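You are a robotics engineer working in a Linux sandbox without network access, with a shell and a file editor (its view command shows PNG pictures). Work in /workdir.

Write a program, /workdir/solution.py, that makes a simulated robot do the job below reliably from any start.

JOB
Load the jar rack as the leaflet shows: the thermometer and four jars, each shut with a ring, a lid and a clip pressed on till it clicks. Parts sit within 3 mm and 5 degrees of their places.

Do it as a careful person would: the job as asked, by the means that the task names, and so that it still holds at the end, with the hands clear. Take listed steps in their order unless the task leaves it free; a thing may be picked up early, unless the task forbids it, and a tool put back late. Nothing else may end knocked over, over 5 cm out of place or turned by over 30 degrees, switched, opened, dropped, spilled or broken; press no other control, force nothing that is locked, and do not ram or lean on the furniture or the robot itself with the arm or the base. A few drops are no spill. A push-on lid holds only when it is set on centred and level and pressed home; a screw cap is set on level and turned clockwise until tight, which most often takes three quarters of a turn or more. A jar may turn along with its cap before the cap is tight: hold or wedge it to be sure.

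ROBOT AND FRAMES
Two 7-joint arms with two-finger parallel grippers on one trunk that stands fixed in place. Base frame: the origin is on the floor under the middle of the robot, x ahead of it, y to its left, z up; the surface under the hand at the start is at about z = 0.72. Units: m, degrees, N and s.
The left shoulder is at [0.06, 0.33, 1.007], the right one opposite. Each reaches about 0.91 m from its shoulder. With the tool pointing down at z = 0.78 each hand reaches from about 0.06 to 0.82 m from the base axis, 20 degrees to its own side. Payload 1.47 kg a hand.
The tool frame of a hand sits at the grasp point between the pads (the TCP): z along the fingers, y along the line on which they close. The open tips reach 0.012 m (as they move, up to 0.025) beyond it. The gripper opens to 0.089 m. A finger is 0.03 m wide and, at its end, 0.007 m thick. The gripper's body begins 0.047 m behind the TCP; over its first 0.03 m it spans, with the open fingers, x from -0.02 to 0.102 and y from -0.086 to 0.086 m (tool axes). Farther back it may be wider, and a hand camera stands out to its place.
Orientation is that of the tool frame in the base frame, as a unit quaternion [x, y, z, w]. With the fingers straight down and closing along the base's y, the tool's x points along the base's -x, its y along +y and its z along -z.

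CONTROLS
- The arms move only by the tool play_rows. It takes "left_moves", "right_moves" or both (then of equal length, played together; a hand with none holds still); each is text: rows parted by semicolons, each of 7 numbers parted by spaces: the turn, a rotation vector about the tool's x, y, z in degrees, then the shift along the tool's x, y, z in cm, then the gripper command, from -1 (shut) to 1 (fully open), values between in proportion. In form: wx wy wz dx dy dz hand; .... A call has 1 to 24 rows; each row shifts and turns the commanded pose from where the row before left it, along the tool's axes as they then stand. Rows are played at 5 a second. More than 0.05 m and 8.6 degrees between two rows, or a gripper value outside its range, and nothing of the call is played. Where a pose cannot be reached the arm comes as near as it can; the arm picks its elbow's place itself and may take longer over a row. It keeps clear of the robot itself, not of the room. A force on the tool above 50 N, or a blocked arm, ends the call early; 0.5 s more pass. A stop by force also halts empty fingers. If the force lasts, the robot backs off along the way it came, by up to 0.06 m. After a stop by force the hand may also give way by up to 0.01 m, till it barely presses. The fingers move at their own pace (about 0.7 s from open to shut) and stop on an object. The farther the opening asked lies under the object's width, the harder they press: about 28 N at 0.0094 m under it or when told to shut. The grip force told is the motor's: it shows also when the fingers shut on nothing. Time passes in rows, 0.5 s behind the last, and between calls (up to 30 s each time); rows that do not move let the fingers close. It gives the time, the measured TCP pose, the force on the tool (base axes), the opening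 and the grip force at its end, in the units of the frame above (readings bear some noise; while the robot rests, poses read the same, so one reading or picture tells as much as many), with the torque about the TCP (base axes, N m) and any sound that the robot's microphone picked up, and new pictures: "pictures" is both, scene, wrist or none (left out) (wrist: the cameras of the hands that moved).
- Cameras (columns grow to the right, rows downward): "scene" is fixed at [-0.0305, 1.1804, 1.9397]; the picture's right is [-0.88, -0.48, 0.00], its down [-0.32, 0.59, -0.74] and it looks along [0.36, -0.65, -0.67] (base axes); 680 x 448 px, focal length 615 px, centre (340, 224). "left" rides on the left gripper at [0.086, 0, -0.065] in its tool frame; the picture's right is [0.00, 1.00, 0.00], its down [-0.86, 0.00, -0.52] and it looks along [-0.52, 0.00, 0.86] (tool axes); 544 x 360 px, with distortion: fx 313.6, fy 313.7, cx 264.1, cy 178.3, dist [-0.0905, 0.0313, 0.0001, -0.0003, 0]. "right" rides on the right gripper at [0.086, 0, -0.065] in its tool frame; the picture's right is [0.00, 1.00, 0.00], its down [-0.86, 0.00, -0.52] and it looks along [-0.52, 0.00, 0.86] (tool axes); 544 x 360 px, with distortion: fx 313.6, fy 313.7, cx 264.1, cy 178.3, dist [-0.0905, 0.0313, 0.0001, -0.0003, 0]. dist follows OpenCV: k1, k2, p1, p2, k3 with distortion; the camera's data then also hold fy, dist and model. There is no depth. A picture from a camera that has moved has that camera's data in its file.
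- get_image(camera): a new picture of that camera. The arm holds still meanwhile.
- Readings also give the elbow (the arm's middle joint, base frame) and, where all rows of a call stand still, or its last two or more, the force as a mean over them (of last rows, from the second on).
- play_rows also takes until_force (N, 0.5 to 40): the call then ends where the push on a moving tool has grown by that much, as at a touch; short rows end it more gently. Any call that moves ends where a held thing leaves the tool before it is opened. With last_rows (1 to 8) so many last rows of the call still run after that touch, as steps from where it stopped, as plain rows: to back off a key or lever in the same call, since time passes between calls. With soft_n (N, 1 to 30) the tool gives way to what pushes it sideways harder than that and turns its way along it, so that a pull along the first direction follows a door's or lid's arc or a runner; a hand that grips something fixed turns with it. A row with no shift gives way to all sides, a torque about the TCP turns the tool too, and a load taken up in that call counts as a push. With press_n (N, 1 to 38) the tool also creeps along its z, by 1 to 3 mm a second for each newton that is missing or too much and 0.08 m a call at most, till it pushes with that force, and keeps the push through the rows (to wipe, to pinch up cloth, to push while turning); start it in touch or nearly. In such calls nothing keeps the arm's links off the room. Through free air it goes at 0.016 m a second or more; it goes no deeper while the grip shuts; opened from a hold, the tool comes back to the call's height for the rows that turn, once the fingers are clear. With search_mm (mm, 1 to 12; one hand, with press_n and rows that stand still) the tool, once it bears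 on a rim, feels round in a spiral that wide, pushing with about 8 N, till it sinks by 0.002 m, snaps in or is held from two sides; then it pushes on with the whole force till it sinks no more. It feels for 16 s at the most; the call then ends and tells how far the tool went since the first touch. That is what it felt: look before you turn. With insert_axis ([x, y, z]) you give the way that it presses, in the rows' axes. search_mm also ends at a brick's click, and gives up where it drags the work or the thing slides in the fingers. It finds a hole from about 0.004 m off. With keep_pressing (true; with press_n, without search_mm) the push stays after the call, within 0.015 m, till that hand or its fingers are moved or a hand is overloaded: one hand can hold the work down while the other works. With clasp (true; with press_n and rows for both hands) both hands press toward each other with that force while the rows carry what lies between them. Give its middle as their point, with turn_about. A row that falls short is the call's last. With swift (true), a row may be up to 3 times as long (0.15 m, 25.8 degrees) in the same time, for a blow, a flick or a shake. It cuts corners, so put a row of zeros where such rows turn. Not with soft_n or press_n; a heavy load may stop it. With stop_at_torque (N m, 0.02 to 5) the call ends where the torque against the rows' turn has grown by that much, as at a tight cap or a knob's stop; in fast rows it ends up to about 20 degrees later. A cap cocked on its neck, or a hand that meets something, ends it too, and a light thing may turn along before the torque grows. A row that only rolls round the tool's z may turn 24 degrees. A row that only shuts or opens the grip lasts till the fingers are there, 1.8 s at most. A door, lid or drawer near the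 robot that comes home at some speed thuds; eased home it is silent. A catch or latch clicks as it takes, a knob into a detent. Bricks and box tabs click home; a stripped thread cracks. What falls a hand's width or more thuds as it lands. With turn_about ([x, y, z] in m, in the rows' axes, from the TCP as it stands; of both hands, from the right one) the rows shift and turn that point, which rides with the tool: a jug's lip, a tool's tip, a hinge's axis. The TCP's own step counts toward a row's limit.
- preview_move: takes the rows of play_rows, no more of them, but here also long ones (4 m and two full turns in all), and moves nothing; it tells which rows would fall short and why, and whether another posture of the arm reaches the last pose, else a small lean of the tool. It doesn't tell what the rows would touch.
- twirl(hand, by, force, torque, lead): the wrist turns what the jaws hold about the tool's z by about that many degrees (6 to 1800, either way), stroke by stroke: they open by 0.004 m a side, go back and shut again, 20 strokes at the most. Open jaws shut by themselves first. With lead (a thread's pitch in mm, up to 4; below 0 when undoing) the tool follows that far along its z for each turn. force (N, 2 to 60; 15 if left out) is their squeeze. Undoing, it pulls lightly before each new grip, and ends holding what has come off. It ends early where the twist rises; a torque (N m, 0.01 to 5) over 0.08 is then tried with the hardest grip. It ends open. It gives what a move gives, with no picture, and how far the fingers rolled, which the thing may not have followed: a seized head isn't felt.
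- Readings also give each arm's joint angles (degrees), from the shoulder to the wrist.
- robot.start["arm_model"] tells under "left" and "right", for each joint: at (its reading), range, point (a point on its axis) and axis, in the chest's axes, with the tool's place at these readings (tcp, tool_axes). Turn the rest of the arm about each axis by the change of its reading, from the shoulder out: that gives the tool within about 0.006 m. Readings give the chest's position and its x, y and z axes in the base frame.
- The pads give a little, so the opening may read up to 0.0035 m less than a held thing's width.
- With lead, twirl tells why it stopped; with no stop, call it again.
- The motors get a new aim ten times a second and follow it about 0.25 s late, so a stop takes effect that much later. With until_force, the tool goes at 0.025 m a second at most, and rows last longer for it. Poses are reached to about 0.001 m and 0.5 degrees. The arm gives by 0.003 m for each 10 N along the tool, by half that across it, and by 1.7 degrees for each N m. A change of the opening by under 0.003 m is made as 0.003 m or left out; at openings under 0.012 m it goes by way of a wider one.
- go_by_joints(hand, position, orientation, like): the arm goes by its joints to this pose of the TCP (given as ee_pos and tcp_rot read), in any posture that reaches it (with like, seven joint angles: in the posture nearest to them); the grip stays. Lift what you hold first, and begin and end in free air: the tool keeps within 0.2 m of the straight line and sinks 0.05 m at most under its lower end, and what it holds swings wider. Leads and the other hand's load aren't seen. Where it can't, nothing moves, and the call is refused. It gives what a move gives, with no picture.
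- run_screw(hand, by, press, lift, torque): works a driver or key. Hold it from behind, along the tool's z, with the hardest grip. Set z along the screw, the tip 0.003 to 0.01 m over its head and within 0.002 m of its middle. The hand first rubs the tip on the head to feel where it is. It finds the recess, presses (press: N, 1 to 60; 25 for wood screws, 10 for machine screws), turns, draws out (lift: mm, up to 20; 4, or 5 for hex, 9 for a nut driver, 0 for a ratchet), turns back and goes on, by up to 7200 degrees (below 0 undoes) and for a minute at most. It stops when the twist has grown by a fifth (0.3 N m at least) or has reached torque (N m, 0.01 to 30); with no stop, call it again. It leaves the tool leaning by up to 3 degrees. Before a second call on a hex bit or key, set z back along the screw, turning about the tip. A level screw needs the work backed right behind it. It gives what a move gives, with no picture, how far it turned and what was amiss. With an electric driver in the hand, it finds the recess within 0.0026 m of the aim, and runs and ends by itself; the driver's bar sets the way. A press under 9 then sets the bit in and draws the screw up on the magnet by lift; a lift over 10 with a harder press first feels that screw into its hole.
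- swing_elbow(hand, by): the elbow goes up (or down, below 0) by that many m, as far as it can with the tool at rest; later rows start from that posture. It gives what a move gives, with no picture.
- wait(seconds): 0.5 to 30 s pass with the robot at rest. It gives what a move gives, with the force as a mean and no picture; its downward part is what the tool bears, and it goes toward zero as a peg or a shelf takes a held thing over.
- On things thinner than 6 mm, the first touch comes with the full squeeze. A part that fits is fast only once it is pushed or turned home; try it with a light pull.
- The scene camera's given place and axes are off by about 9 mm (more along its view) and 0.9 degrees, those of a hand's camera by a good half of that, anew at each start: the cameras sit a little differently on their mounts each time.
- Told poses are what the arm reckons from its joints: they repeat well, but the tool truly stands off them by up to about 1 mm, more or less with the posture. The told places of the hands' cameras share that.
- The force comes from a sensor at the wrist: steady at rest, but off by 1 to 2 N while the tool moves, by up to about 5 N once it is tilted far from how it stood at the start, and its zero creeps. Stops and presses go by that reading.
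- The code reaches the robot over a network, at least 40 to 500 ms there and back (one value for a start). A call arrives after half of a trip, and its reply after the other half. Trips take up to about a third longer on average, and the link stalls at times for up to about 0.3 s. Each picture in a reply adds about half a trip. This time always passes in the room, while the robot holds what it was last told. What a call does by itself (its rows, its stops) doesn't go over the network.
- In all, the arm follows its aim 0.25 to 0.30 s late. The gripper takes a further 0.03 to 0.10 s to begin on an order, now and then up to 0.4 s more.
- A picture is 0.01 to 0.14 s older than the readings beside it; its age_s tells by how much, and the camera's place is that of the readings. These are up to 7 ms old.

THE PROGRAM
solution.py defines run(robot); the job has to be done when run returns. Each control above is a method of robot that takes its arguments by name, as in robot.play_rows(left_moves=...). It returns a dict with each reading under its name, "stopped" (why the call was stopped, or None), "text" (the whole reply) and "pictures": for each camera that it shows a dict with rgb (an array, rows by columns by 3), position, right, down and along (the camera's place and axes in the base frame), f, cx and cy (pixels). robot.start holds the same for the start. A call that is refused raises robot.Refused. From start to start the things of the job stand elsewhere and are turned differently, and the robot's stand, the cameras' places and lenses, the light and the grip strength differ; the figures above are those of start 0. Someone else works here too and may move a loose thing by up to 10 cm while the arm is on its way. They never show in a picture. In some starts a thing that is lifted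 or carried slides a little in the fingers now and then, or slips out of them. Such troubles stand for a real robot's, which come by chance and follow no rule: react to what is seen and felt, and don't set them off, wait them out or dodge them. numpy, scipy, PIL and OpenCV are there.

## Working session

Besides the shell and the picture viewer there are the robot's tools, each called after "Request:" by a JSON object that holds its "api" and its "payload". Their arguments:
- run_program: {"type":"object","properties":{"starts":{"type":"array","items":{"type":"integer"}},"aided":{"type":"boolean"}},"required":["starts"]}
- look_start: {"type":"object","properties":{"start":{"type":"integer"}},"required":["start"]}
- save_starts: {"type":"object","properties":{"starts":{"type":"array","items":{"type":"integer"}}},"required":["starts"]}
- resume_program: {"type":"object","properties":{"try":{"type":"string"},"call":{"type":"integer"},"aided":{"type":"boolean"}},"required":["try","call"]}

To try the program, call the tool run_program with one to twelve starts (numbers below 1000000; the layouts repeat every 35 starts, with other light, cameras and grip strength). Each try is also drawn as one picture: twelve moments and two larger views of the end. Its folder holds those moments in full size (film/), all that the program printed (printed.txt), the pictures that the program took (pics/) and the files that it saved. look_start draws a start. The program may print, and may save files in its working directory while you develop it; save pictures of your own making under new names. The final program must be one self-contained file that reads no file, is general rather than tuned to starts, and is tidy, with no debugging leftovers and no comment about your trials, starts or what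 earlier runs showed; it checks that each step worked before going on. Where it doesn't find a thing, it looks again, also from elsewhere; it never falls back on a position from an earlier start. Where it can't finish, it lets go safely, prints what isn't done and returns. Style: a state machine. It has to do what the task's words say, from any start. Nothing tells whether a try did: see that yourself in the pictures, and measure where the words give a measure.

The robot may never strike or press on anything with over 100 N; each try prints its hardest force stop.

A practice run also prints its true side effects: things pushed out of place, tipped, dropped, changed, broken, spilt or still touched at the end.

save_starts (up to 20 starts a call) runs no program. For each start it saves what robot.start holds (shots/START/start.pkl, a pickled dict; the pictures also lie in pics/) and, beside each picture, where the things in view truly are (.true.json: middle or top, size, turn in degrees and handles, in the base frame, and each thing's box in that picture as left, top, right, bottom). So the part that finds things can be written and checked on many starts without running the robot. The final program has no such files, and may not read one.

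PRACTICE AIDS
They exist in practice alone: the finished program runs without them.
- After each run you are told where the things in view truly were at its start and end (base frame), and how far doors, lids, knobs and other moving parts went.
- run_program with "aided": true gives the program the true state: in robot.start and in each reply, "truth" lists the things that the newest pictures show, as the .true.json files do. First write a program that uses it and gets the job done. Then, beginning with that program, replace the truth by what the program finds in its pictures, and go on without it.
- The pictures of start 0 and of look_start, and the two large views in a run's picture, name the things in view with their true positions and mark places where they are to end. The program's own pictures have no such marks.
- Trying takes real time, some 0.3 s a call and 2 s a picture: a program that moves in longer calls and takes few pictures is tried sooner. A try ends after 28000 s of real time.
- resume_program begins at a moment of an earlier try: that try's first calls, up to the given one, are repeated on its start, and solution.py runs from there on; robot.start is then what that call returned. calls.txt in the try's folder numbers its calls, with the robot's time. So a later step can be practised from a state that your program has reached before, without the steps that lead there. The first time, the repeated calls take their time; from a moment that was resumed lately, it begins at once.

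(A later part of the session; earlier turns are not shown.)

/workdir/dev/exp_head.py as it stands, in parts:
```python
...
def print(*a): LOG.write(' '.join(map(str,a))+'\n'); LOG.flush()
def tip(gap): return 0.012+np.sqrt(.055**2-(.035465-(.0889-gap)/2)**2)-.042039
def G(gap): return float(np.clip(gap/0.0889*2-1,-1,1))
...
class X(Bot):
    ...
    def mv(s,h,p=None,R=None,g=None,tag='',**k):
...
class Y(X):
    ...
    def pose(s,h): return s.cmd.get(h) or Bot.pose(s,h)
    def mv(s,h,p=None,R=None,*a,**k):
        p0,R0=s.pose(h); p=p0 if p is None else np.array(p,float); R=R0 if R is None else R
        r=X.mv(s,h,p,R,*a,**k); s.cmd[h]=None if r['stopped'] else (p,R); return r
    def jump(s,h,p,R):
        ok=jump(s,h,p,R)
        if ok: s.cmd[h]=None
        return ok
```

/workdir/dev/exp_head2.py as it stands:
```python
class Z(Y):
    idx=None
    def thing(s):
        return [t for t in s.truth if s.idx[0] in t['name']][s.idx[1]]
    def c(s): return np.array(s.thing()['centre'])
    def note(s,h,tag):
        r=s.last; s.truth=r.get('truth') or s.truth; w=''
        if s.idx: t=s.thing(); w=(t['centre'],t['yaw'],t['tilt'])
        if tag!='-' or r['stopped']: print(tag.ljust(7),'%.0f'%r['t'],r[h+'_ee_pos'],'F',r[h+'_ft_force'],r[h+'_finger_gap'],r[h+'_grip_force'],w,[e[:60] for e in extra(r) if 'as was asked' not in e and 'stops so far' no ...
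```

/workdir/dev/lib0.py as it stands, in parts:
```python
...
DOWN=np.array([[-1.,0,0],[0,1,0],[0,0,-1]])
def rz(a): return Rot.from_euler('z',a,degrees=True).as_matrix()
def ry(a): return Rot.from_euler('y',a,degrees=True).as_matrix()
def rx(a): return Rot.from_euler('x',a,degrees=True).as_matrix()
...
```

```bash
cd /workdir; cat dev/lib0.py dev/kin0.py dev/exp_head.py dev/exp_head2.py > solution.py; cat >> solution.py <<'EOF'
def run(robot):
    b=Z(robot); T=b.truth=robot.start['truth']; mv=b.mv
    b.idx=('rubber',3); u,v,_=b.c()
    key=[t for t in T if 'rack' in t['name']][0]['centre'][0]
    h='left'; R=rz(-90)@DOWN
    b.jump(h,[u,v,0.9],R)
    if key>0.648:
        p=np.array([u,v,0.7305+tip(0.054)])
        mv(h,[u,v,0.80],R,g=G(0.060),step=0.03,tag='-'); mv(h,p,step=0.01,tail=1,tag='down'); mv(h,g=G(0.051),tail=2,tag='shut')
        for dz in(1,2,3,3,3,2,1,0,2,3,4,4,5,6,4,2,0):
            mv(h,p+[0,0,dz/1000],step=0.003,tail=1,tag=str(dz)); t=b.thing(); print('        ',t['size'],t['foot_top_z'],b.last[h+'_ft_torque'])
        mv(h,g=G(0.060),tail=2,tag='open'); mv(h,p+[0,0,0.04],tag='-')
        L=[(0.051,-90,0,0,0,0.05),(0.0,-90,0,0,0,0.05)]
    elif key>0.6: L=[(0.051,-90,0,0.009,0,0.004),(0.051,-90,0,-0.009,0,0.004),(0.051,-90,0,0.013,0,0.004),(0.051,-90,-20,0.0,0,0.004),(0.051,-90,-35,-0.008,0,0.004),(0.051,-90,20,0.005,0,0.004)]
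    else: L=[(0.051,-90,0,0,3,0.004),(0.051,-90,0,0,-6,0.004),(0.0525,-90,0,0,0,0.004),(0.0529,-90,0,0,0,0.004),(0.0533,-90,0,0,0,0.004),(0.0537,-90,0,0,0,0.004),(0.0533,-90,0,0,0,0.004),(0.0529,-90,0,0,0,0.004)]
    for gp,yaw,tilt,off,roll,st in L:
        print('---',gp,yaw,tilt,off,roll,st); c=b.c()
        if b.thing()['tilt']>3 or c[2]<0.739: break
        R=rz(yaw)@ry(-tilt)@DOWN@rx(roll)
        q=np.array([c[0],c[1],0.74])-R[:,0]*off; q=q-R[:,2]*tip(0.054)
        low=min((q+R@[x,y,tip(0.054)])[2] for x in(-.015,.015) for y in(-.034,.034))
        q=q+R[:,2]*(low-0.7305)/-R[2,2]
        mv(h,q+[0,0,0.04],R,g=G(0.060),tag='-'); mv(h,q,step=0.005,tail=1,tag='down'); mv(h,g=G(gp),tail=2,tag='shut')
        for dz in((0.003,0.006,0.02) if st<0.01 else (0.03,)):
            if mv(h,q+[0,0,dz],step=st,tail=0)['stopped']: break
        else:
            mv(h,tail=10,tag='hold')
            if b.c()[2]>0.745: mv(h,q+[0,0,0.001],step=0.005,tag='-')
        mv(h,g=G(0.060),tail=2,tag='open'); mv(h,q+[0,0,0.04],tag='-')
    mv(h,b.pose(h)[0]*[1,1,0]+[0,0,0.85],tag='-')
EOF
python3 -c "import ast;ast.parse(open('solution.py').read())"
```

```text
(no output)
```

Request:
{"api": "run_program", "payload": {"starts": [4,32,20], "aided": true}}

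```text
start 4: the program ran to its end; ended at 49 s after 36 calls; force stops 0; side effects: none; picture: runs/013_start4/film.png
truly, at the start (base frame, m): jar rack middle [0.651, -0.036, 0.751], turned -83.0 degrees; cherry jar middle [0.622, 0.315, 0.769], turned -90.0 degrees; rubber sealing ring middle [0.537, 0.325, 0.74], turned -90.0 degrees; glass jar lid middle [0.527, -0.214, 0.737], turned -138.0 degrees; cherry jar middle [0.622, 0.23, 0.769], turned -90.0 degrees; rubber sealing ring middle [0.537, 0.262, 0.74], turned -90.0 degrees; glass jar lid middle [0.448, -0.33, 0.728], turned -6.0 degrees; cherry jar middle [0.748, 0.316, 0.769], turned -100.0 degrees; rubber sealing ring middle [0.537, 0.199, 0.74], turned -90.0 degrees; glass jar lid middle [0.667, -0.222, 0.737], turned -90.0 degrees; cherry jar middle [0.707, 0.23, 0.769], turned -90.0 degrees; rubber sealing ring middle [0.537, 0.136, 0.74], turned -90.0 degrees; glass jar lid middle [0.667, -0.307, 0.737], turned -90.0 degrees; preserving thermometer middle [0.692, 0.14, 0.798], turned -90.0 degrees; spring clip middle [0.55, -0.395, 0.753], turned -90.0 degrees; spring clip middle [0.766, -0.396, 0.732], turned -5.0 degrees
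truly, at the end (base frame, m): jar rack middle [0.651, -0.036, 0.751], turned -83.0 degrees; cherry jar middle [0.622, 0.315, 0.769], turned -90.0 degrees; rubber sealing ring middle [0.537, 0.326, 0.74], turned -90.0 degrees; glass jar lid middle [0.527, -0.214, 0.737], turned -138.0 degrees; cherry jar middle [0.622, 0.23, 0.769], turned -90.0 degrees; rubber sealing ring middle [0.537, 0.263, 0.74], turned -90.0 degrees; glass jar lid middle [0.448, -0.33, 0.728], turned -6.0 degrees; cherry jar middle [0.748, 0.316, 0.769], turned -101.0 degrees; rubber sealing ring middle [0.537, 0.2, 0.74], turned -90.0 degrees; glass jar lid middle [0.667, -0.222, 0.737], turned -90.0 degrees; cherry jar middle [0.707, 0.23, 0.769], turned -90.0 degrees; rubber sealing ring middle [0.546, 0.134, 0.739], turned -92.0 degrees; glass jar lid middle [0.667, -0.307, 0.737], turned -90.0 degrees; preserving thermometer middle [0.691, 0.14, 0.798], turned -90.0 degrees; spring clip middle [0.55, -0.395, 0.753], turned -90.0 degrees; spring clip middle [0.766, -0.396, 0.732], turned -5.0 degrees

start 32: the program ran to its end; ended at 68 s after 44 calls; force stops 0; side effects: none; picture: runs/013_start32/film.png
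truly, at the start (base frame, m): jar rack middle [0.618, 0.079, 0.751], turned -89.0 degrees; cherry jar middle [0.622, 0.415, 0.769], turned -90.0 degrees; rubber sealing ring middle [0.537, 0.425, 0.74], turned -90.0 degrees; glass jar lid middle [0.577, -0.122, 0.737], turned -90.0 degrees; cherry jar middle [0.622, 0.33, 0.769], turned -90.0 degrees; rubber sealing ring middle [0.537, 0.362, 0.74], turned -90.0 degrees; glass jar lid middle [0.549, -0.215, 0.737], turned 3.0 degrees; cherry jar middle [0.707, 0.402, 0.769], turned -99.0 degrees; rubber sealing ring middle [0.537, 0.299, 0.74], turned -90.0 degrees; glass jar lid middle [0.675, -0.111, 0.737], turned 83.0 degrees; cherry jar middle [0.707, 0.33, 0.769], turned -90.0 degrees; rubber sealing ring middle [0.537, 0.236, 0.74], turned -90.0 degrees; glass jar lid middle [0.761, -0.255, 0.735], turned -24.0 degrees; preserving thermometer middle [0.692, 0.24, 0.798], turned -90.0 degrees; spring clip middle [0.49, -0.164, 0.735], turned 125.0 degrees; spring clip middle [0.502, -0.347, 0.732], turned 152.0 degrees
truly, at the end (base frame, m): jar rack middle [0.618, 0.079, 0.751], turned -89.0 degrees; cherry jar middle [0.622, 0.415, 0.769], turned -90.0 degrees; rubber sealing ring middle [0.537, 0.425, 0.74], turned -90.0 degrees; glass jar lid middle [0.577, -0.122, 0.737], turned -90.0 degrees; cherry jar middle [0.622, 0.33, 0.769], turned -90.0 degrees; rubber sealing ring middle [0.537, 0.362, 0.74], turned -90.0 degrees; glass jar lid middle [0.549, -0.215, 0.737], turned 3.0 degrees; cherry jar middle [0.707, 0.402, 0.769], turned -99.0 degrees; rubber sealing ring middle [0.537, 0.299, 0.74], turned -90.0 degrees; glass jar lid middle [0.675, -0.111, 0.737], turned 83.0 degrees; cherry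 jar middle [0.707, 0.33, 0.769], turned -90.0 degrees; rubber sealing ring middle [0.536, 0.235, 0.74], turned -92.0 degrees; glass jar lid middle [0.761, -0.255, 0.735], turned -24.0 degrees; preserving thermometer middle [0.692, 0.24, 0.798], turned -90.0 degrees; spring clip middle [0.49, -0.164, 0.735], turned 125.0 degrees; spring clip middle [0.502, -0.347, 0.732], turned 152.0 degrees

start 20: the program ran to its end; ended at 112 s after 71 calls; force stops 0; side effects: none; picture: runs/013_start20/film.png
truly, at the start (base frame, m): jar rack middle [0.546, 0.051, 0.751], turned 172.0 degrees; cherry jar middle [0.622, 0.415, 0.769], turned -90.0 degrees; rubber sealing ring middle [0.537, 0.425, 0.74], turned -90.0 degrees; glass jar lid middle [0.577, -0.122, 0.737], turned -90.0 degrees; cherry jar middle [0.611, 0.278, 0.769], turned 158.0 degrees; rubber sealing ring middle [0.537, 0.362, 0.74], turned -90.0 degrees; glass jar lid middle [0.479, -0.258, 0.734], turned 154.0 degrees; cherry jar middle [0.714, 0.443, 0.769], turned 143.0 degrees; rubber sealing ring middle [0.537, 0.299, 0.74], turned -90.0 degrees; glass jar lid middle [0.667, -0.122, 0.737], turned -90.0 degrees; cherry jar middle [0.701, 0.298, 0.769], turned 165.0 degrees; rubber sealing ring middle [0.537, 0.236, 0.74], turned -90.0 degrees; glass jar lid middle [0.482, -0.346, 0.733], turned 155.0 degrees; preserving thermometer middle [0.692, 0.24, 0.798], turned -90.0 degrees; spring clip middle [0.55, -0.295, 0.753], turned -90.0 degrees; spring clip middle [0.653, -0.238, 0.735], turned -86.0 degrees
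truly, at the end (base frame, m): jar rack middle [0.546, 0.051, 0.751], turned 172.0 degrees; cherry jar middle [0.622, 0.415, 0.769], turned -90.0 degrees; rubber sealing ring middle [0.537, 0.425, 0.74], turned -90.0 degrees; glass jar lid middle [0.577, -0.122, 0.737], turned -90.0 degrees; cherry jar middle [0.611, 0.278, 0.769], turned 158.0 degrees; rubber sealing ring middle [0.537, 0.362, 0.74], turned -90.0 degrees; glass jar lid middle [0.479, -0.258, 0.734], turned 154.0 degrees; cherry jar middle [0.714, 0.443, 0.769], turned 143.0 degrees; rubber sealing ring middle [0.537, 0.299, 0.74], turned -90.0 degrees; glass jar lid middle [0.667, -0.122, 0.737], turned -90.0 degrees; cherry jar middle [0.701, 0.298, 0.769], turned 165.0 degrees; rubber sealing ring middle [0.536, 0.236, 0.74], turned -90.0 degrees; glass jar lid middle [0.482, -0.346, 0.733], turned 155.0 degrees; preserving thermometer middle [0.692, 0.24, 0.798], turned -90.0 degrees; spring clip middle [0.55, -0.295, 0.753], turned -90.0 degrees; spring clip middle [0.653, -0.238, 0.735], turned -86.0 degrees
```

```bash
cd /workdir; for d in $(ls -d runs/* | tail -3); do echo $d; cut -c1-140 $d/log.txt; done
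```

```text
runs/013_start20
jump t=5.9 [ 11.   7.   0. 119.  -0.  53. 101.] [11.8, 7.5, -0.7, 119.4, 0.1, 53.2, 101.0] [0.1 0.  0.1] None
--- 0.051 -90 0 0 3 0.004
down    10 [0.5376, 0.2359, 0.7544] F [-0.2, -0.1, 0.1] 0.06 0.2 ([0.537, 0.236, 0.74], -90.0, 0)  
shut    11 [0.5376, 0.2359, 0.7546] F [-0.2, -0.1, 0.5] 0.054 6.5 ([0.537, 0.236, 0.741], -90.0, 0)  
        12 [0.5378, 0.2362, 0.7579] F [-0.4, -0.1, -0.1] 0.0532 4.4 ([0.537, 0.236, 0.742], -90.0, 1)  
        13 [0.5376, 0.2361, 0.7608] F [-0.1, -0.1, -0.1] 0.0528 3.2 ([0.537, 0.236, 0.742], -90.0, 3)  
        14 [0.5374, 0.236, 0.7709] F [-0.2, -0.1, -0.2] 0.0508 0.0 ([0.535, 0.236, 0.74], -90.0, 0) ['stopped in row 4 (left hand): the held
open    16 [0.5374, 0.2361, 0.771] F [-0.1, -0.2, -0.1] 0.06 0.0 ([0.535, 0.236, 0.74], -90.0, 0)  
--- 0.051 -90 0 0 -6 0.004
down    21 [0.5335, 0.2359, 0.7561] F [-0.1, -0.1, 0.2] 0.06 0.0 ([0.535, 0.236, 0.74], -90.0, 0)  
shut    22 [0.5335, 0.2358, 0.7563] F [-0.1, -0.1, 0.5] 0.054 6.0 ([0.535, 0.236, 0.741], -90.0, 0)  
        23 [0.5331, 0.2359, 0.7584] F [-0.1, -0.1, 0.0] 0.0532 4.1 ([0.535, 0.236, 0.741], -90.0, 1)  
        24 [0.533, 0.2361, 0.7618] F [0.0, -0.2, 0.1] 0.0508 0.2 ([0.536, 0.236, 0.742], -90.0, 4) ['stopped in row 1 (left hand): the held 
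open    26 [0.533, 0.2361, 0.7618] F [-0.1, -0.1, -0.1] 0.06 0.1 ([0.536, 0.236, 0.74], -90.0, 0)  
--- 0.0525 -90 0 0 0 0.004
down    30 [0.536, 0.2355, 0.7525] F [-0.1, 0.0, 0.3] 0.06 0.1 ([0.536, 0.236, 0.74], -90.0, 0)  
shut    32 [0.5362, 0.2357, 0.7529] F [-0.3, 0.0, 0.0] 0.0536 4.0 ([0.536, 0.236, 0.741], -90.0, 0)  
        34 [0.536, 0.2355, 0.7556] F [-0.2, 0.0, 0.0] 0.054 1.7 ([0.536, 0.236, 0.741], -90.0, 0) ['stopped in row 1 (left hand): the held t
open    36 [0.536, 0.2355, 0.7556] F [0.0, 0.1, -0.1] 0.0596 0.2 ([0.536, 0.236, 0.74], -90.0, 0)  
--- 0.0529 -90 0 0 0 0.004
down    40 [0.5359, 0.2359, 0.7526] F [-0.2, -0.1, 0.0] 0.0596 0.0 ([0.536, 0.236, 0.74], -90.0, 0)  
shut    42 [0.5359, 0.2359, 0.7527] F [0.1, 0.1, 0.4] 0.0536 2.3 ([0.536, 0.236, 0.741], -90.0, 0)  
        43 [0.5356, 0.2359, 0.7559] F [-0.2, 0.0, 0.0] 0.0536 1.5 ([0.536, 0.236, 0.742], -90.0, 1)  
        44 [0.5357, 0.2361, 0.7588] F [-0.2, 0.1, -0.2] 0.0536 1.4 ([0.536, 0.236, 0.742], -90.0, 1)  
        45 [0.5358, 0.2361, 0.7729] F [-0.1, 0.0, -0.2] 0.0528 0.0 ([0.536, 0.236, 0.74], -90.0, 0)  
hold    48 [0.536, 0.236, 0.7729] F [-0.1, -0.1, 0.0] 0.0528 0.1 ([0.536, 0.236, 0.74], -90.0, 0)  
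open    50 [0.536, 0.236, 0.7729] F [-0.1, 0.0, -0.1] 0.0596 0.1 ([0.536, 0.236, 0.74], -90.0, 0)  
--- 0.0533 -90 0 0 0 0.004
down    54 [0.5357, 0.2364, 0.7531] F [0.0, -0.1, 0.1] 0.0596 0.1 ([0.536, 0.236, 0.74], -90.0, 0)  
shut    56 [0.5357, 0.2364, 0.7532] F [0.1, -0.3, 0.1] 0.0536 0.2 ([0.536, 0.236, 0.741], -90.0, 0)  
        57 [0.5353, 0.2363, 0.7565] F [-0.1, -0.1, -0.1] 0.0536 0.6 ([0.535, 0.236, 0.744], -90.0, 0)  
        58 [0.5355, 0.2363, 0.7597] F [-0.1, -0.1, 0.0] 0.0536 0.4 ([0.536, 0.236, 0.747], -90.0, 0)  
        59 [0.5363, 0.2362, 0.7733] F [0.0, 0.0, 0.0] 0.0536 0.4 ([0.536, 0.236, 0.76], -90.0, 0)  
hold    62 [0.5363, 0.2362, 0.773] F [0.1, -0.1, -0.2] 0.0536 0.2 ([0.536, 0.236, 0.76], -90.0, 0)  
open    65 [0.5357, 0.2366, 0.754] F [0.0, -0.1, 0.1] 0.0596 0.0 ([0.536, 0.236, 0.74], -90.0, 0)  
--- 0.0537 -90 0 0 0 0.004
down    70 [0.5358, 0.236, 0.7534] F [0.0, -0.2, 0.2] 0.0596 0.2 ([0.536, 0.236, 0.74], -90.0, 0)  
shut    71 [0.5358, 0.236, 0.7535] F [0.1, -0.1, 0.2] 0.0536 0.0 ([0.536, 0.236, 0.741], -90.0, 0)  
        72 [0.5355, 0.236, 0.7565] F [0.0, 0.0, -0.1] 0.0536 0.5 ([0.536, 0.236, 0.744], -90.0, 0)  
        73 [0.5355, 0.2362, 0.7597] F [-0.1, -0.2, -0.1] 0.0536 0.2 ([0.536, 0.236, 0.747], -90.0, 0)  
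        75 [0.5356, 0.2365, 0.7742] F [0.0, -0.2, 0.0] 0.0536 0.1 ([0.536, 0.236, 0.761], -90.0, 0)  
hold    78 [0.5356, 0.2365, 0.7739] F [-0.1, -0.3, -0.1] 0.0536 0.5 ([0.536, 0.236, 0.761], -90.0, 0)  
open    81 [0.5358, 0.2359, 0.7546] F [-0.2, 0.0, 0.0] 0.0596 0.1 ([0.536, 0.236, 0.74], -90.0, 0)  
--- 0.0533 -90 0 0 0 0.004
down    85 [0.5355, 0.236, 0.7537] F [-0.3, -0.1, 0.0] 0.0596 0.1 ([0.536, 0.236, 0.74], -90.0, 0)  
shut    87 [0.5355, 0.236, 0.7539] F [-0.1, -0.2, 0.2] 0.054 0.0 ([0.536, 0.236, 0.74], -90.0, 0)  
        88 [0.5353, 0.2361, 0.7563] F [0.1, -0.2, 0.0] 0.054 0.1 ([0.535, 0.236, 0.743], -90.0, 0)  
        89 [0.5354, 0.236, 0.7595] F [-0.1, -0.2, -0.3] 0.054 0.1 ([0.536, 0.236, 0.746], -90.0, 0)  
        90 [0.5358, 0.2358, 0.7739] F [0.0, -0.2, -0.3] 0.054 0.0 ([0.536, 0.236, 0.761], -90.0, 0)  
hold    93 [0.5356, 0.2358, 0.7736] F [-0.1, -0.3, -0.2] 0.054 0.1 ([0.536, 0.236, 0.76], -90.0, 0)  
open    96 [0.5361, 0.2359, 0.7546] F [-0.2, -0.2, 0.0] 0.0596 0.1 ([0.536, 0.236, 0.74], -90.0, 0)  
--- 0.0529 -90 0 0 0 0.004
down    101 [0.5358, 0.2359, 0.7538] F [-0.2, -0.1, 0.0] 0.0596 0.0 ([0.536, 0.236, 0.74], -90.0, 0)  
shut    102 [0.5357, 0.2359, 0.7539] F [-0.2, 0.0, 0.1] 0.0536 2.7 ([0.536, 0.236, 0.741], -90.0, 1)  
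        103 [0.5356, 0.2362, 0.7574] F [-0.1, -0.3, 0.0] 0.0536 1.9 ([0.536, 0.236, 0.742], -90.0, 1)  
        104 [0.5362, 0.2361, 0.7597] F [-0.1, -0.3, 0.0] 0.0532 0.7 ([0.536, 0.236, 0.742], -90.0, 1)  
        106 [0.536, 0.2362, 0.7741] F [-0.1, -0.2, 0.2] 0.0528 0.0 ([0.536, 0.236, 0.74], -90.0, 0)  
hold    108 [0.536, 0.2361, 0.774] F [-0.1, -0.1, -0.1] 0.0528 0.1 ([0.536, 0.236, 0.74], -90.0, 0)  
open    110 [0.536, 0.2361, 0.774] F [0.0, -0.2, -0.3] 0.0596 0.1 ([0.536, 0.236, 0.74], -90.0, 0)  
runs/013_start32
jump t=5.8 [ 11.   7.   0. 120.   0.  53. 101.] [11.9, 7.5, -0.6, 119.3, -0.1, 53.3, 101.5] [ 0.1 -0.1  0. ] None
--- 0.051 -90 0 0.009 0 0.004
down    10 [0.537, 0.2263, 0.7528] F [0.1, 0.3, 0.4] 0.0599 0.1 ([0.537, 0.236, 0.74], -90.0, 0)  
shut    12 [0.537, 0.2264, 0.7528] F [0.1, -0.2, 0.1] 0.0536 6.5 ([0.537, 0.236, 0.741], -90.0, 1)  
        13 [0.5371, 0.2265, 0.7556] F [0.1, -0.2, -0.1] 0.0533 4.6 ([0.537, 0.236, 0.741], -90.0, 0) ['stopped in row 1 (left hand): the hel
open    14 [0.5371, 0.2265, 0.7556] F [0.1, -0.3, 0.2] 0.0599 0.1 ([0.537, 0.236, 0.74], -90.0, 0)  
--- 0.051 -90 0 -0.009 0 0.004
down    19 [0.5368, 0.2451, 0.7525] F [0.2, -0.2, 0.2] 0.0599 0.2 ([0.537, 0.236, 0.74], -90.0, 0)  
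shut    20 [0.537, 0.2451, 0.7528] F [0.2, -0.3, 0.3] 0.0536 7.6 ([0.537, 0.236, 0.741], -90.0, 0)  
        21 [0.537, 0.2453, 0.7559] F [0.3, -0.3, 0.3] 0.0527 4.1 ([0.537, 0.236, 0.741], -90.0, 0)  
        22 [0.537, 0.2448, 0.759] F [0.0, -0.1, 0.2] 0.0533 5.6 ([0.537, 0.236, 0.742], -90.0, 0)  
        23 [0.5369, 0.2448, 0.7716] F [0.1, 0.0, 0.2] 0.0504 0.0 ([0.537, 0.236, 0.74], -90.0, 0) ['stopped in row 4 (left hand): the held t
open    25 [0.5369, 0.2449, 0.7716] F [0.2, 0.0, 0.0] 0.0605 0.0 ([0.537, 0.236, 0.74], -90.0, 0)  
--- 0.051 -90 0 0.013 0 0.004
down    29 [0.5372, 0.2233, 0.753] F [-0.3, -0.1, 0.2] 0.0605 0.0 ([0.537, 0.236, 0.74], -90.0, 0)  
shut    31 [0.5371, 0.2234, 0.7529] F [0.0, 0.0, 0.1] 0.0536 7.8 ([0.537, 0.236, 0.741], -90.0, 0)  
        32 [0.5371, 0.2233, 0.7563] F [0.1, 0.0, 0.0] 0.0524 3.3 ([0.537, 0.236, 0.741], -90.0, 0)  
        33 [0.537, 0.2235, 0.7591] F [-0.2, 0.0, 0.1] 0.0536 5.6 ([0.537, 0.236, 0.742], -90.0, 0) ['stopped in row 1 (left hand): the held 
open    34 [0.537, 0.2234, 0.759] F [0.1, 0.1, 0.2] 0.0599 0.1 ([0.537, 0.236, 0.74], -90.0, 0)  
--- 0.051 -90 -20 0.0 0 0.004
down    39 [0.5367, 0.2301, 0.7562] F [0.7, 0.1, -0.3] 0.0599 0.1 ([0.537, 0.236, 0.74], -90.0, 0)  
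shut    41 [0.5367, 0.2301, 0.7563] F [0.7, 0.3, -0.3] 0.054 8.4 ([0.537, 0.236, 0.741], -90.0, 2)  
        42 [0.5364, 0.2302, 0.7585] F [0.5, 0.1, -0.5] 0.0524 4.3 ([0.536, 0.236, 0.742], -90.0, 2)  
        43 [0.5365, 0.2302, 0.7622] F [0.8, 0.1, 0.5] 0.0524 3.4 ([0.536, 0.236, 0.741], -90.0, 1) ['stopped in row 1 (left hand): the held 
open    45 [0.5365, 0.2301, 0.7622] F [0.5, 0.0, -0.3] 0.0599 0.0 ([0.536, 0.236, 0.74], -90.0, 0)  
--- 0.051 -90 -35 -0.008 0 0.004
down    50 [0.5361, 0.2337, 0.7575] F [1.0, -0.5, -0.1] 0.0599 0.2 ([0.536, 0.236, 0.74], -90.0, 0)  
shut    51 [0.5361, 0.2337, 0.7577] F [0.9, -0.3, -0.4] 0.054 8.4 ([0.536, 0.236, 0.741], -90.0, 1)  
        53 [0.5361, 0.2336, 0.7609] F [0.9, -0.1, -0.5] 0.0533 7.1 ([0.536, 0.236, 0.741], -90.0, 1) ['stopped in row 1 (left hand): the hel
open    54 [0.5361, 0.2336, 0.7609] F [0.8, -0.1, -0.5] 0.0599 0.0 ([0.536, 0.236, 0.74], -90.0, 0)  
--- 0.051 -90 20 0.005 0 0.004
down    60 [0.5355, 0.2363, 0.7558] F [-0.6, -0.1, 0.3] 0.0599 0.1 ([0.536, 0.236, 0.74], -90.0, 0)  
shut    61 [0.5354, 0.2361, 0.7561] F [-0.7, -0.1, 0.2] 0.054 7.7 ([0.536, 0.235, 0.741], -92.0, 2)  
        62 [0.5366, 0.2363, 0.7595] F [-0.9, -0.1, 0.5] 0.0527 4.7 ([0.537, 0.235, 0.743], -92.0, 1)  
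        63 [0.5363, 0.2362, 0.7627] F [-0.6, -0.1, 0.5] 0.052 2.5 ([0.536, 0.235, 0.742], -92.0, 1)  
        64 [0.5356, 0.2361, 0.7731] F [-0.7, -0.1, 0.6] 0.0504 0.0 ([0.536, 0.235, 0.74], -92.0, 0) ['stopped in row 4 (left hand): the held
open    66 [0.5355, 0.2362, 0.7731] F [-0.5, -0.1, 0.4] 0.0605 0.0 ([0.536, 0.235, 0.74], -92.0, 0)  
runs/013_start4
jump t=6.0 [ 22.  12.   0. 113.  -0.  55. 112.] [25.0, 12.6, -3.0, 112.6, 0.9, 54.9, 111.5] [-0.1 -0.4  0.2] None
down    9 [0.5368, 0.1361, 0.7526] F [0.4, -0.1, -0.1] 0.0598 0.1 ([0.537, 0.136, 0.74], -90.0, 0)  
shut    11 [0.5381, 0.1367, 0.7527] F [0.2, 0.2, -0.1] 0.0536 8.3 ([0.538, 0.137, 0.741], -90.0, 1)  
1       12 [0.5379, 0.1357, 0.7536] F [0.3, -0.1, 0.0] 0.0536 7.9 ([0.537, 0.136, 0.742], -90.0, 1)  
         [0.054, 0.054, 0.003] [0.74, 0.744] [0.01, 0.05, 0.0]
2       13 [0.5383, 0.1368, 0.7545] F [0.3, -0.2, 0.0] 0.0536 7.4 ([0.538, 0.137, 0.743], -90.0, 1)  
         [0.054, 0.054, 0.003] [0.741, 0.745] [0.03, 0.05, 0.0]
3       14 [0.5376, 0.1358, 0.7557] F [0.1, 0.1, -0.3] 0.0532 5.6 ([0.537, 0.136, 0.743], -90.0, 1)  
         [0.054, 0.054, 0.003] [0.741, 0.745] [-0.03, 0.03, 0.0]
3       15 [0.5377, 0.1358, 0.7556] F [0.2, 0.0, -0.1] 0.0532 6.5 ([0.537, 0.136, 0.743], -90.0, 1)  
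         [0.054, 0.054, 0.003] [0.741, 0.745] [0.01, 0.04, 0.0]
3       16 [0.5377, 0.1358, 0.7556] F [0.3, -0.1, -0.1] 0.0528 6.4 ([0.537, 0.136, 0.743], -90.0, 1)  
         [0.054, 0.054, 0.003] [0.741, 0.745] [0.02, 0.05, 0.0]
2       17 [0.5378, 0.1365, 0.7545] F [0.3, -0.1, 0.0] 0.0536 7.7 ([0.537, 0.136, 0.742], -90.0, 1)  
         [0.054, 0.054, 0.003] [0.74, 0.744] [0.02, 0.05, 0.0]
1       18 [0.5379, 0.1364, 0.7536] F [0.5, -0.1, 0.3] 0.0536 7.6 ([0.537, 0.136, 0.741], -90.0, 1)  
         [0.054, 0.054, 0.003] [0.739, 0.743] [0.02, 0.08, 0.0]
0       19 [0.5379, 0.1364, 0.7536] F [0.0, 0.2, 2.5] 0.0536 8.2 ([0.537, 0.136, 0.741], -90.0, 1)  
         [0.054, 0.054, 0.003] [0.739, 0.743] [0.0, 0.05, 0.01]
2       20 [0.5379, 0.1365, 0.7545] F [0.2, 0.1, -0.1] 0.0536 7.9 ([0.537, 0.136, 0.742], -90.0, 1)  
         [0.054, 0.054, 0.003] [0.74, 0.744] [-0.01, 0.04, 0.0]
3       21 [0.5381, 0.1365, 0.7558] F [0.3, 0.0, -0.1] 0.0536 7.4 ([0.537, 0.136, 0.743], -90.0, 2)  
         [0.054, 0.054, 0.003] [0.741, 0.745] [-0.01, 0.05, -0.01]
4       22 [0.5382, 0.1364, 0.7566] F [0.3, 0.3, -0.4] 0.0536 6.6 ([0.537, 0.136, 0.743], -90.0, 2)  
         [0.054, 0.054, 0.003] [0.741, 0.745] [-0.04, 0.05, -0.01]
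4       23 [0.5382, 0.1364, 0.7566] F [0.4, 0.3, -0.4] 0.0539 8.4 ([0.537, 0.136, 0.743], -90.0, 2)  
         [0.054, 0.054, 0.003] [0.741, 0.745] [-0.05, 0.06, 0.0]
5       24 [0.5382, 0.1363, 0.7576] F [0.4, 0.1, -0.2] 0.0532 6.6 ([0.537, 0.136, 0.743], -90.0, 2)  
         [0.054, 0.054, 0.003] [0.741, 0.745] [-0.02, 0.05, -0.01]
6       25 [0.538, 0.1364, 0.7587] F [0.2, 0.1, -0.2] 0.0536 7.1 ([0.537, 0.136, 0.743], -90.0, 2)  
         [0.054, 0.054, 0.003] [0.74, 0.745] [0.0, 0.03, -0.01]
4       26 [0.538, 0.1364, 0.7568] F [0.4, -0.1, 0.7] 0.0539 7.7 ([0.538, 0.136, 0.741], -90.0, 2)  
         [0.054, 0.054, 0.003] [0.739, 0.744] [0.02, 0.04, 0.0]
2       27 [0.5379, 0.1364, 0.7568] F [0.5, -0.2, 3.3] 0.0539 8.1 ([0.537, 0.136, 0.741], -90.0, 2)  
         [0.054, 0.054, 0.003] [0.739, 0.743] [0.0, -0.05, 0.0]
0       28 [0.5383, 0.1363, 0.7552] F [0.1, 0.0, 4.2] 0.0539 8.2 ([0.538, 0.136, 0.74], -90.0, 0)  
         [0.054, 0.054, 0.003] [0.739, 0.742] [-0.01, 0.02, 0.03]
open    30 [0.538, 0.1364, 0.7553] F [0.0, -0.3, -0.3] 0.0605 0.0 ([0.537, 0.136, 0.74], -90.0, 0)  
--- 0.051 -90 0 0 0 0.05
down    35 [0.5378, 0.1363, 0.7529] F [0.2, 0.2, 0.3] 0.0605 0.0 ([0.537, 0.136, 0.74], -90.0, 0)  
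shut    36 [0.5378, 0.1364, 0.7529] F [0.1, 0.0, 0.1] 0.0536 7.7 ([0.537, 0.136, 0.741], -90.0, 1)  
        37 [0.5379, 0.1363, 0.7833] F [0.1, 0.1, 0.1] 0.0504 0.1 ([0.539, 0.136, 0.74], -90.0, 0) ['stopped in row 1 (left hand): the held t
open    38 [0.5378, 0.1363, 0.7833] F [0.0, 0.1, 0.0] 0.0605 0.1 ([0.539, 0.136, 0.74], -90.0, 0)  
--- 0.0 -90 0 0 0 0.05
down    43 [0.5393, 0.1361, 0.7528] F [0.2, 0.1, -0.1] 0.0605 0.1 ([0.539, 0.136, 0.74], -90.0, 0)  
shut    44 [0.5392, 0.1362, 0.7529] F [0.0, -0.2, -0.1] 0.0536 27.9 ([0.539, 0.136, 0.741], -89.0, 1)  
        45 [0.5399, 0.1357, 0.7835] F [0.3, 0.2, -0.1] 0.0007 3.1 ([0.546, 0.135, 0.739], -91.0, 21) ['stopped in row 1 (left hand): the hel
open    47 [0.5401, 0.1356, 0.783] F [-0.1, -0.1, -0.3] 0.0598 0.1 ([0.546, 0.134, 0.739], -92.0, 20)  
```

```bash
cd /workdir
python3 - <<'EOF'
import pickle,numpy as np
np.set_printoptions(precision=3,suppress=True,linewidth=160)
from scipy.spatial.transform import Rotation as Rot
for h in('left','right'):
    P=[];Q=[];Z=[];G=[]
    for s in range(40):
        st=pickle.load(open(f'shots/{s}/start.pkl','rb'))
        P.append(st[h+'_ee_pos']);Q.append(st[h+'_joint angles']);Z.append(Rot.from_quat(st[h+'_tcp_rot']).as_matrix()[:,[0,2]].T.ravel());G.append(st[h+'_finger_gap'])
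    for A in(P,Q,Z,G): A=np.array(A); print(h,A.min(0),A.max(0))
    m=st['arm_model'][h]
    for k in m: print(k,np.array(m[k]).tolist())
print(st['chest position'],st['chest axes'],st.keys())
EOF
```

```text
left [0.392 0.12  0.97 ] [0.568 0.408 1.073]
left [-101.   -57.7  -83.3  100.7  -50.9   62.8 -162.3] [106.1  13.   85.1 129.2  28.3  92.3 166. ]
left [-1.    -0.002 -0.004 -0.002 -0.002 -1.   ] [-1.     0.004  0.002  0.004  0.002 -1.   ]
left 0.0887 0.0889
at [38.9, -17.91, -15.01, 121.04, -4.67, 76.35, -154.2]
range [[-175.0, 175.0], [-116.0, 118.0], [-175.0, 175.0], [-3.0, 181.0], [-175.0, 175.0], [-95.0, 178.0], [-175.0, 175.0]]
point [[0.06, 0.33, 0.0], [0.06, 0.33, 0.0], [-0.0101, 0.3866, 0.2788], [0.036, 0.3669, 0.2944], [0.3551, 0.2203, 0.2885], [0.3551, 0.2203, 0.2885], [0.4235, 0.1874, 0.1915]]
axis [[0.0, 0.0, -1.0], [0.628, 0.7782, 0.0], [0.2393, -0.1931, -0.9516], [0.4148, 0.9064, -0.0796], [-0.8756, 0.4214, 0.2362], [0.4336, 0.9011, -0.0005], [0.0004, 0.0004, 1.0]]
slides [False, False, False, False, False, False, False]
tcp [0.4234, 0.1873, 0.0417]
tool_axes [[-1.0, -0.0018, 0.0004], [-0.0018, 1.0, -0.0004], [-0.0004, -0.0004, -1.0]]
right [ 0.337 -0.62   0.964] [ 0.617 -0.053  1.073]
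right [ -73.3  -46.5  -87.4   91.1  -42.7   61.7 -158.6] [104.2  41.7  97.8 131.1   0.8  92.3 137. ]
right [-1.    -0.004 -0.002 -0.    -0.002 -1.   ] [-1.     0.002  0.     0.002  0.002 -1.   ]
right 0.0887 0.0889
at [79.59, -32.54, -47.64, 124.61, -23.83, 79.53, -138.57]
range [[-175.0, 175.0], [-116.0, 118.0], [-175.0, 175.0], [-3.0, 181.0], [-175.0, 175.0], [-95.0, 178.0], [-175.0, 175.0]]
point [[0.06, -0.33, 0.0], [0.06, -0.33, 0.0], [0.0315, -0.485, 0.247], [0.0751, -0.4627, 0.266], [0.3581, -0.2549, 0.2739], [0.3581, -0.2549, 0.2739], [0.4152, -0.2046, 0.177]]
axis [[0.0, 0.0, 1.0], [-0.9836, 0.1806, 0.0], [-0.0971, -0.529, 0.843], [-0.5502, 0.7344, 0.3975], [0.7378, 0.6504, -0.1805], [-0.6613, 0.7501, 0.0], [0.0009, 0.0009, -1.0]]
slides [False, False, False, False, False, False, False]
tcp [0.4153, -0.2045, 0.0272]
tool_axes [[-1.0, 0.0006, -0.0009], [0.0006, 1.0, 0.0009], [0.0009, 0.0009, -1.0]]
[-0.0, -0.0001, 1.0071] [[1.0, -0.0002, 0.0], [0.0002, 1.0, 0.0], [0.0, 0.0, 1.0]] dict_keys(['stopped', 'text', 't', 'left_ee_pos', 'left_tcp_rot', 'left_ft_force', 'left_ft_torque', 'left_finger_gap', 'left_grip_force', 'left_joint angles', 'left_elbow', 'right_ee_pos', 'right_tcp_rot', 'right_ft_force', 'right_ft_torque', 'right_finger_gap', 'right_grip_force', 'right_joint angles', 'right_elbow', 'chest position', 'chest axes', 'pictures', 'arm_model'])
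```

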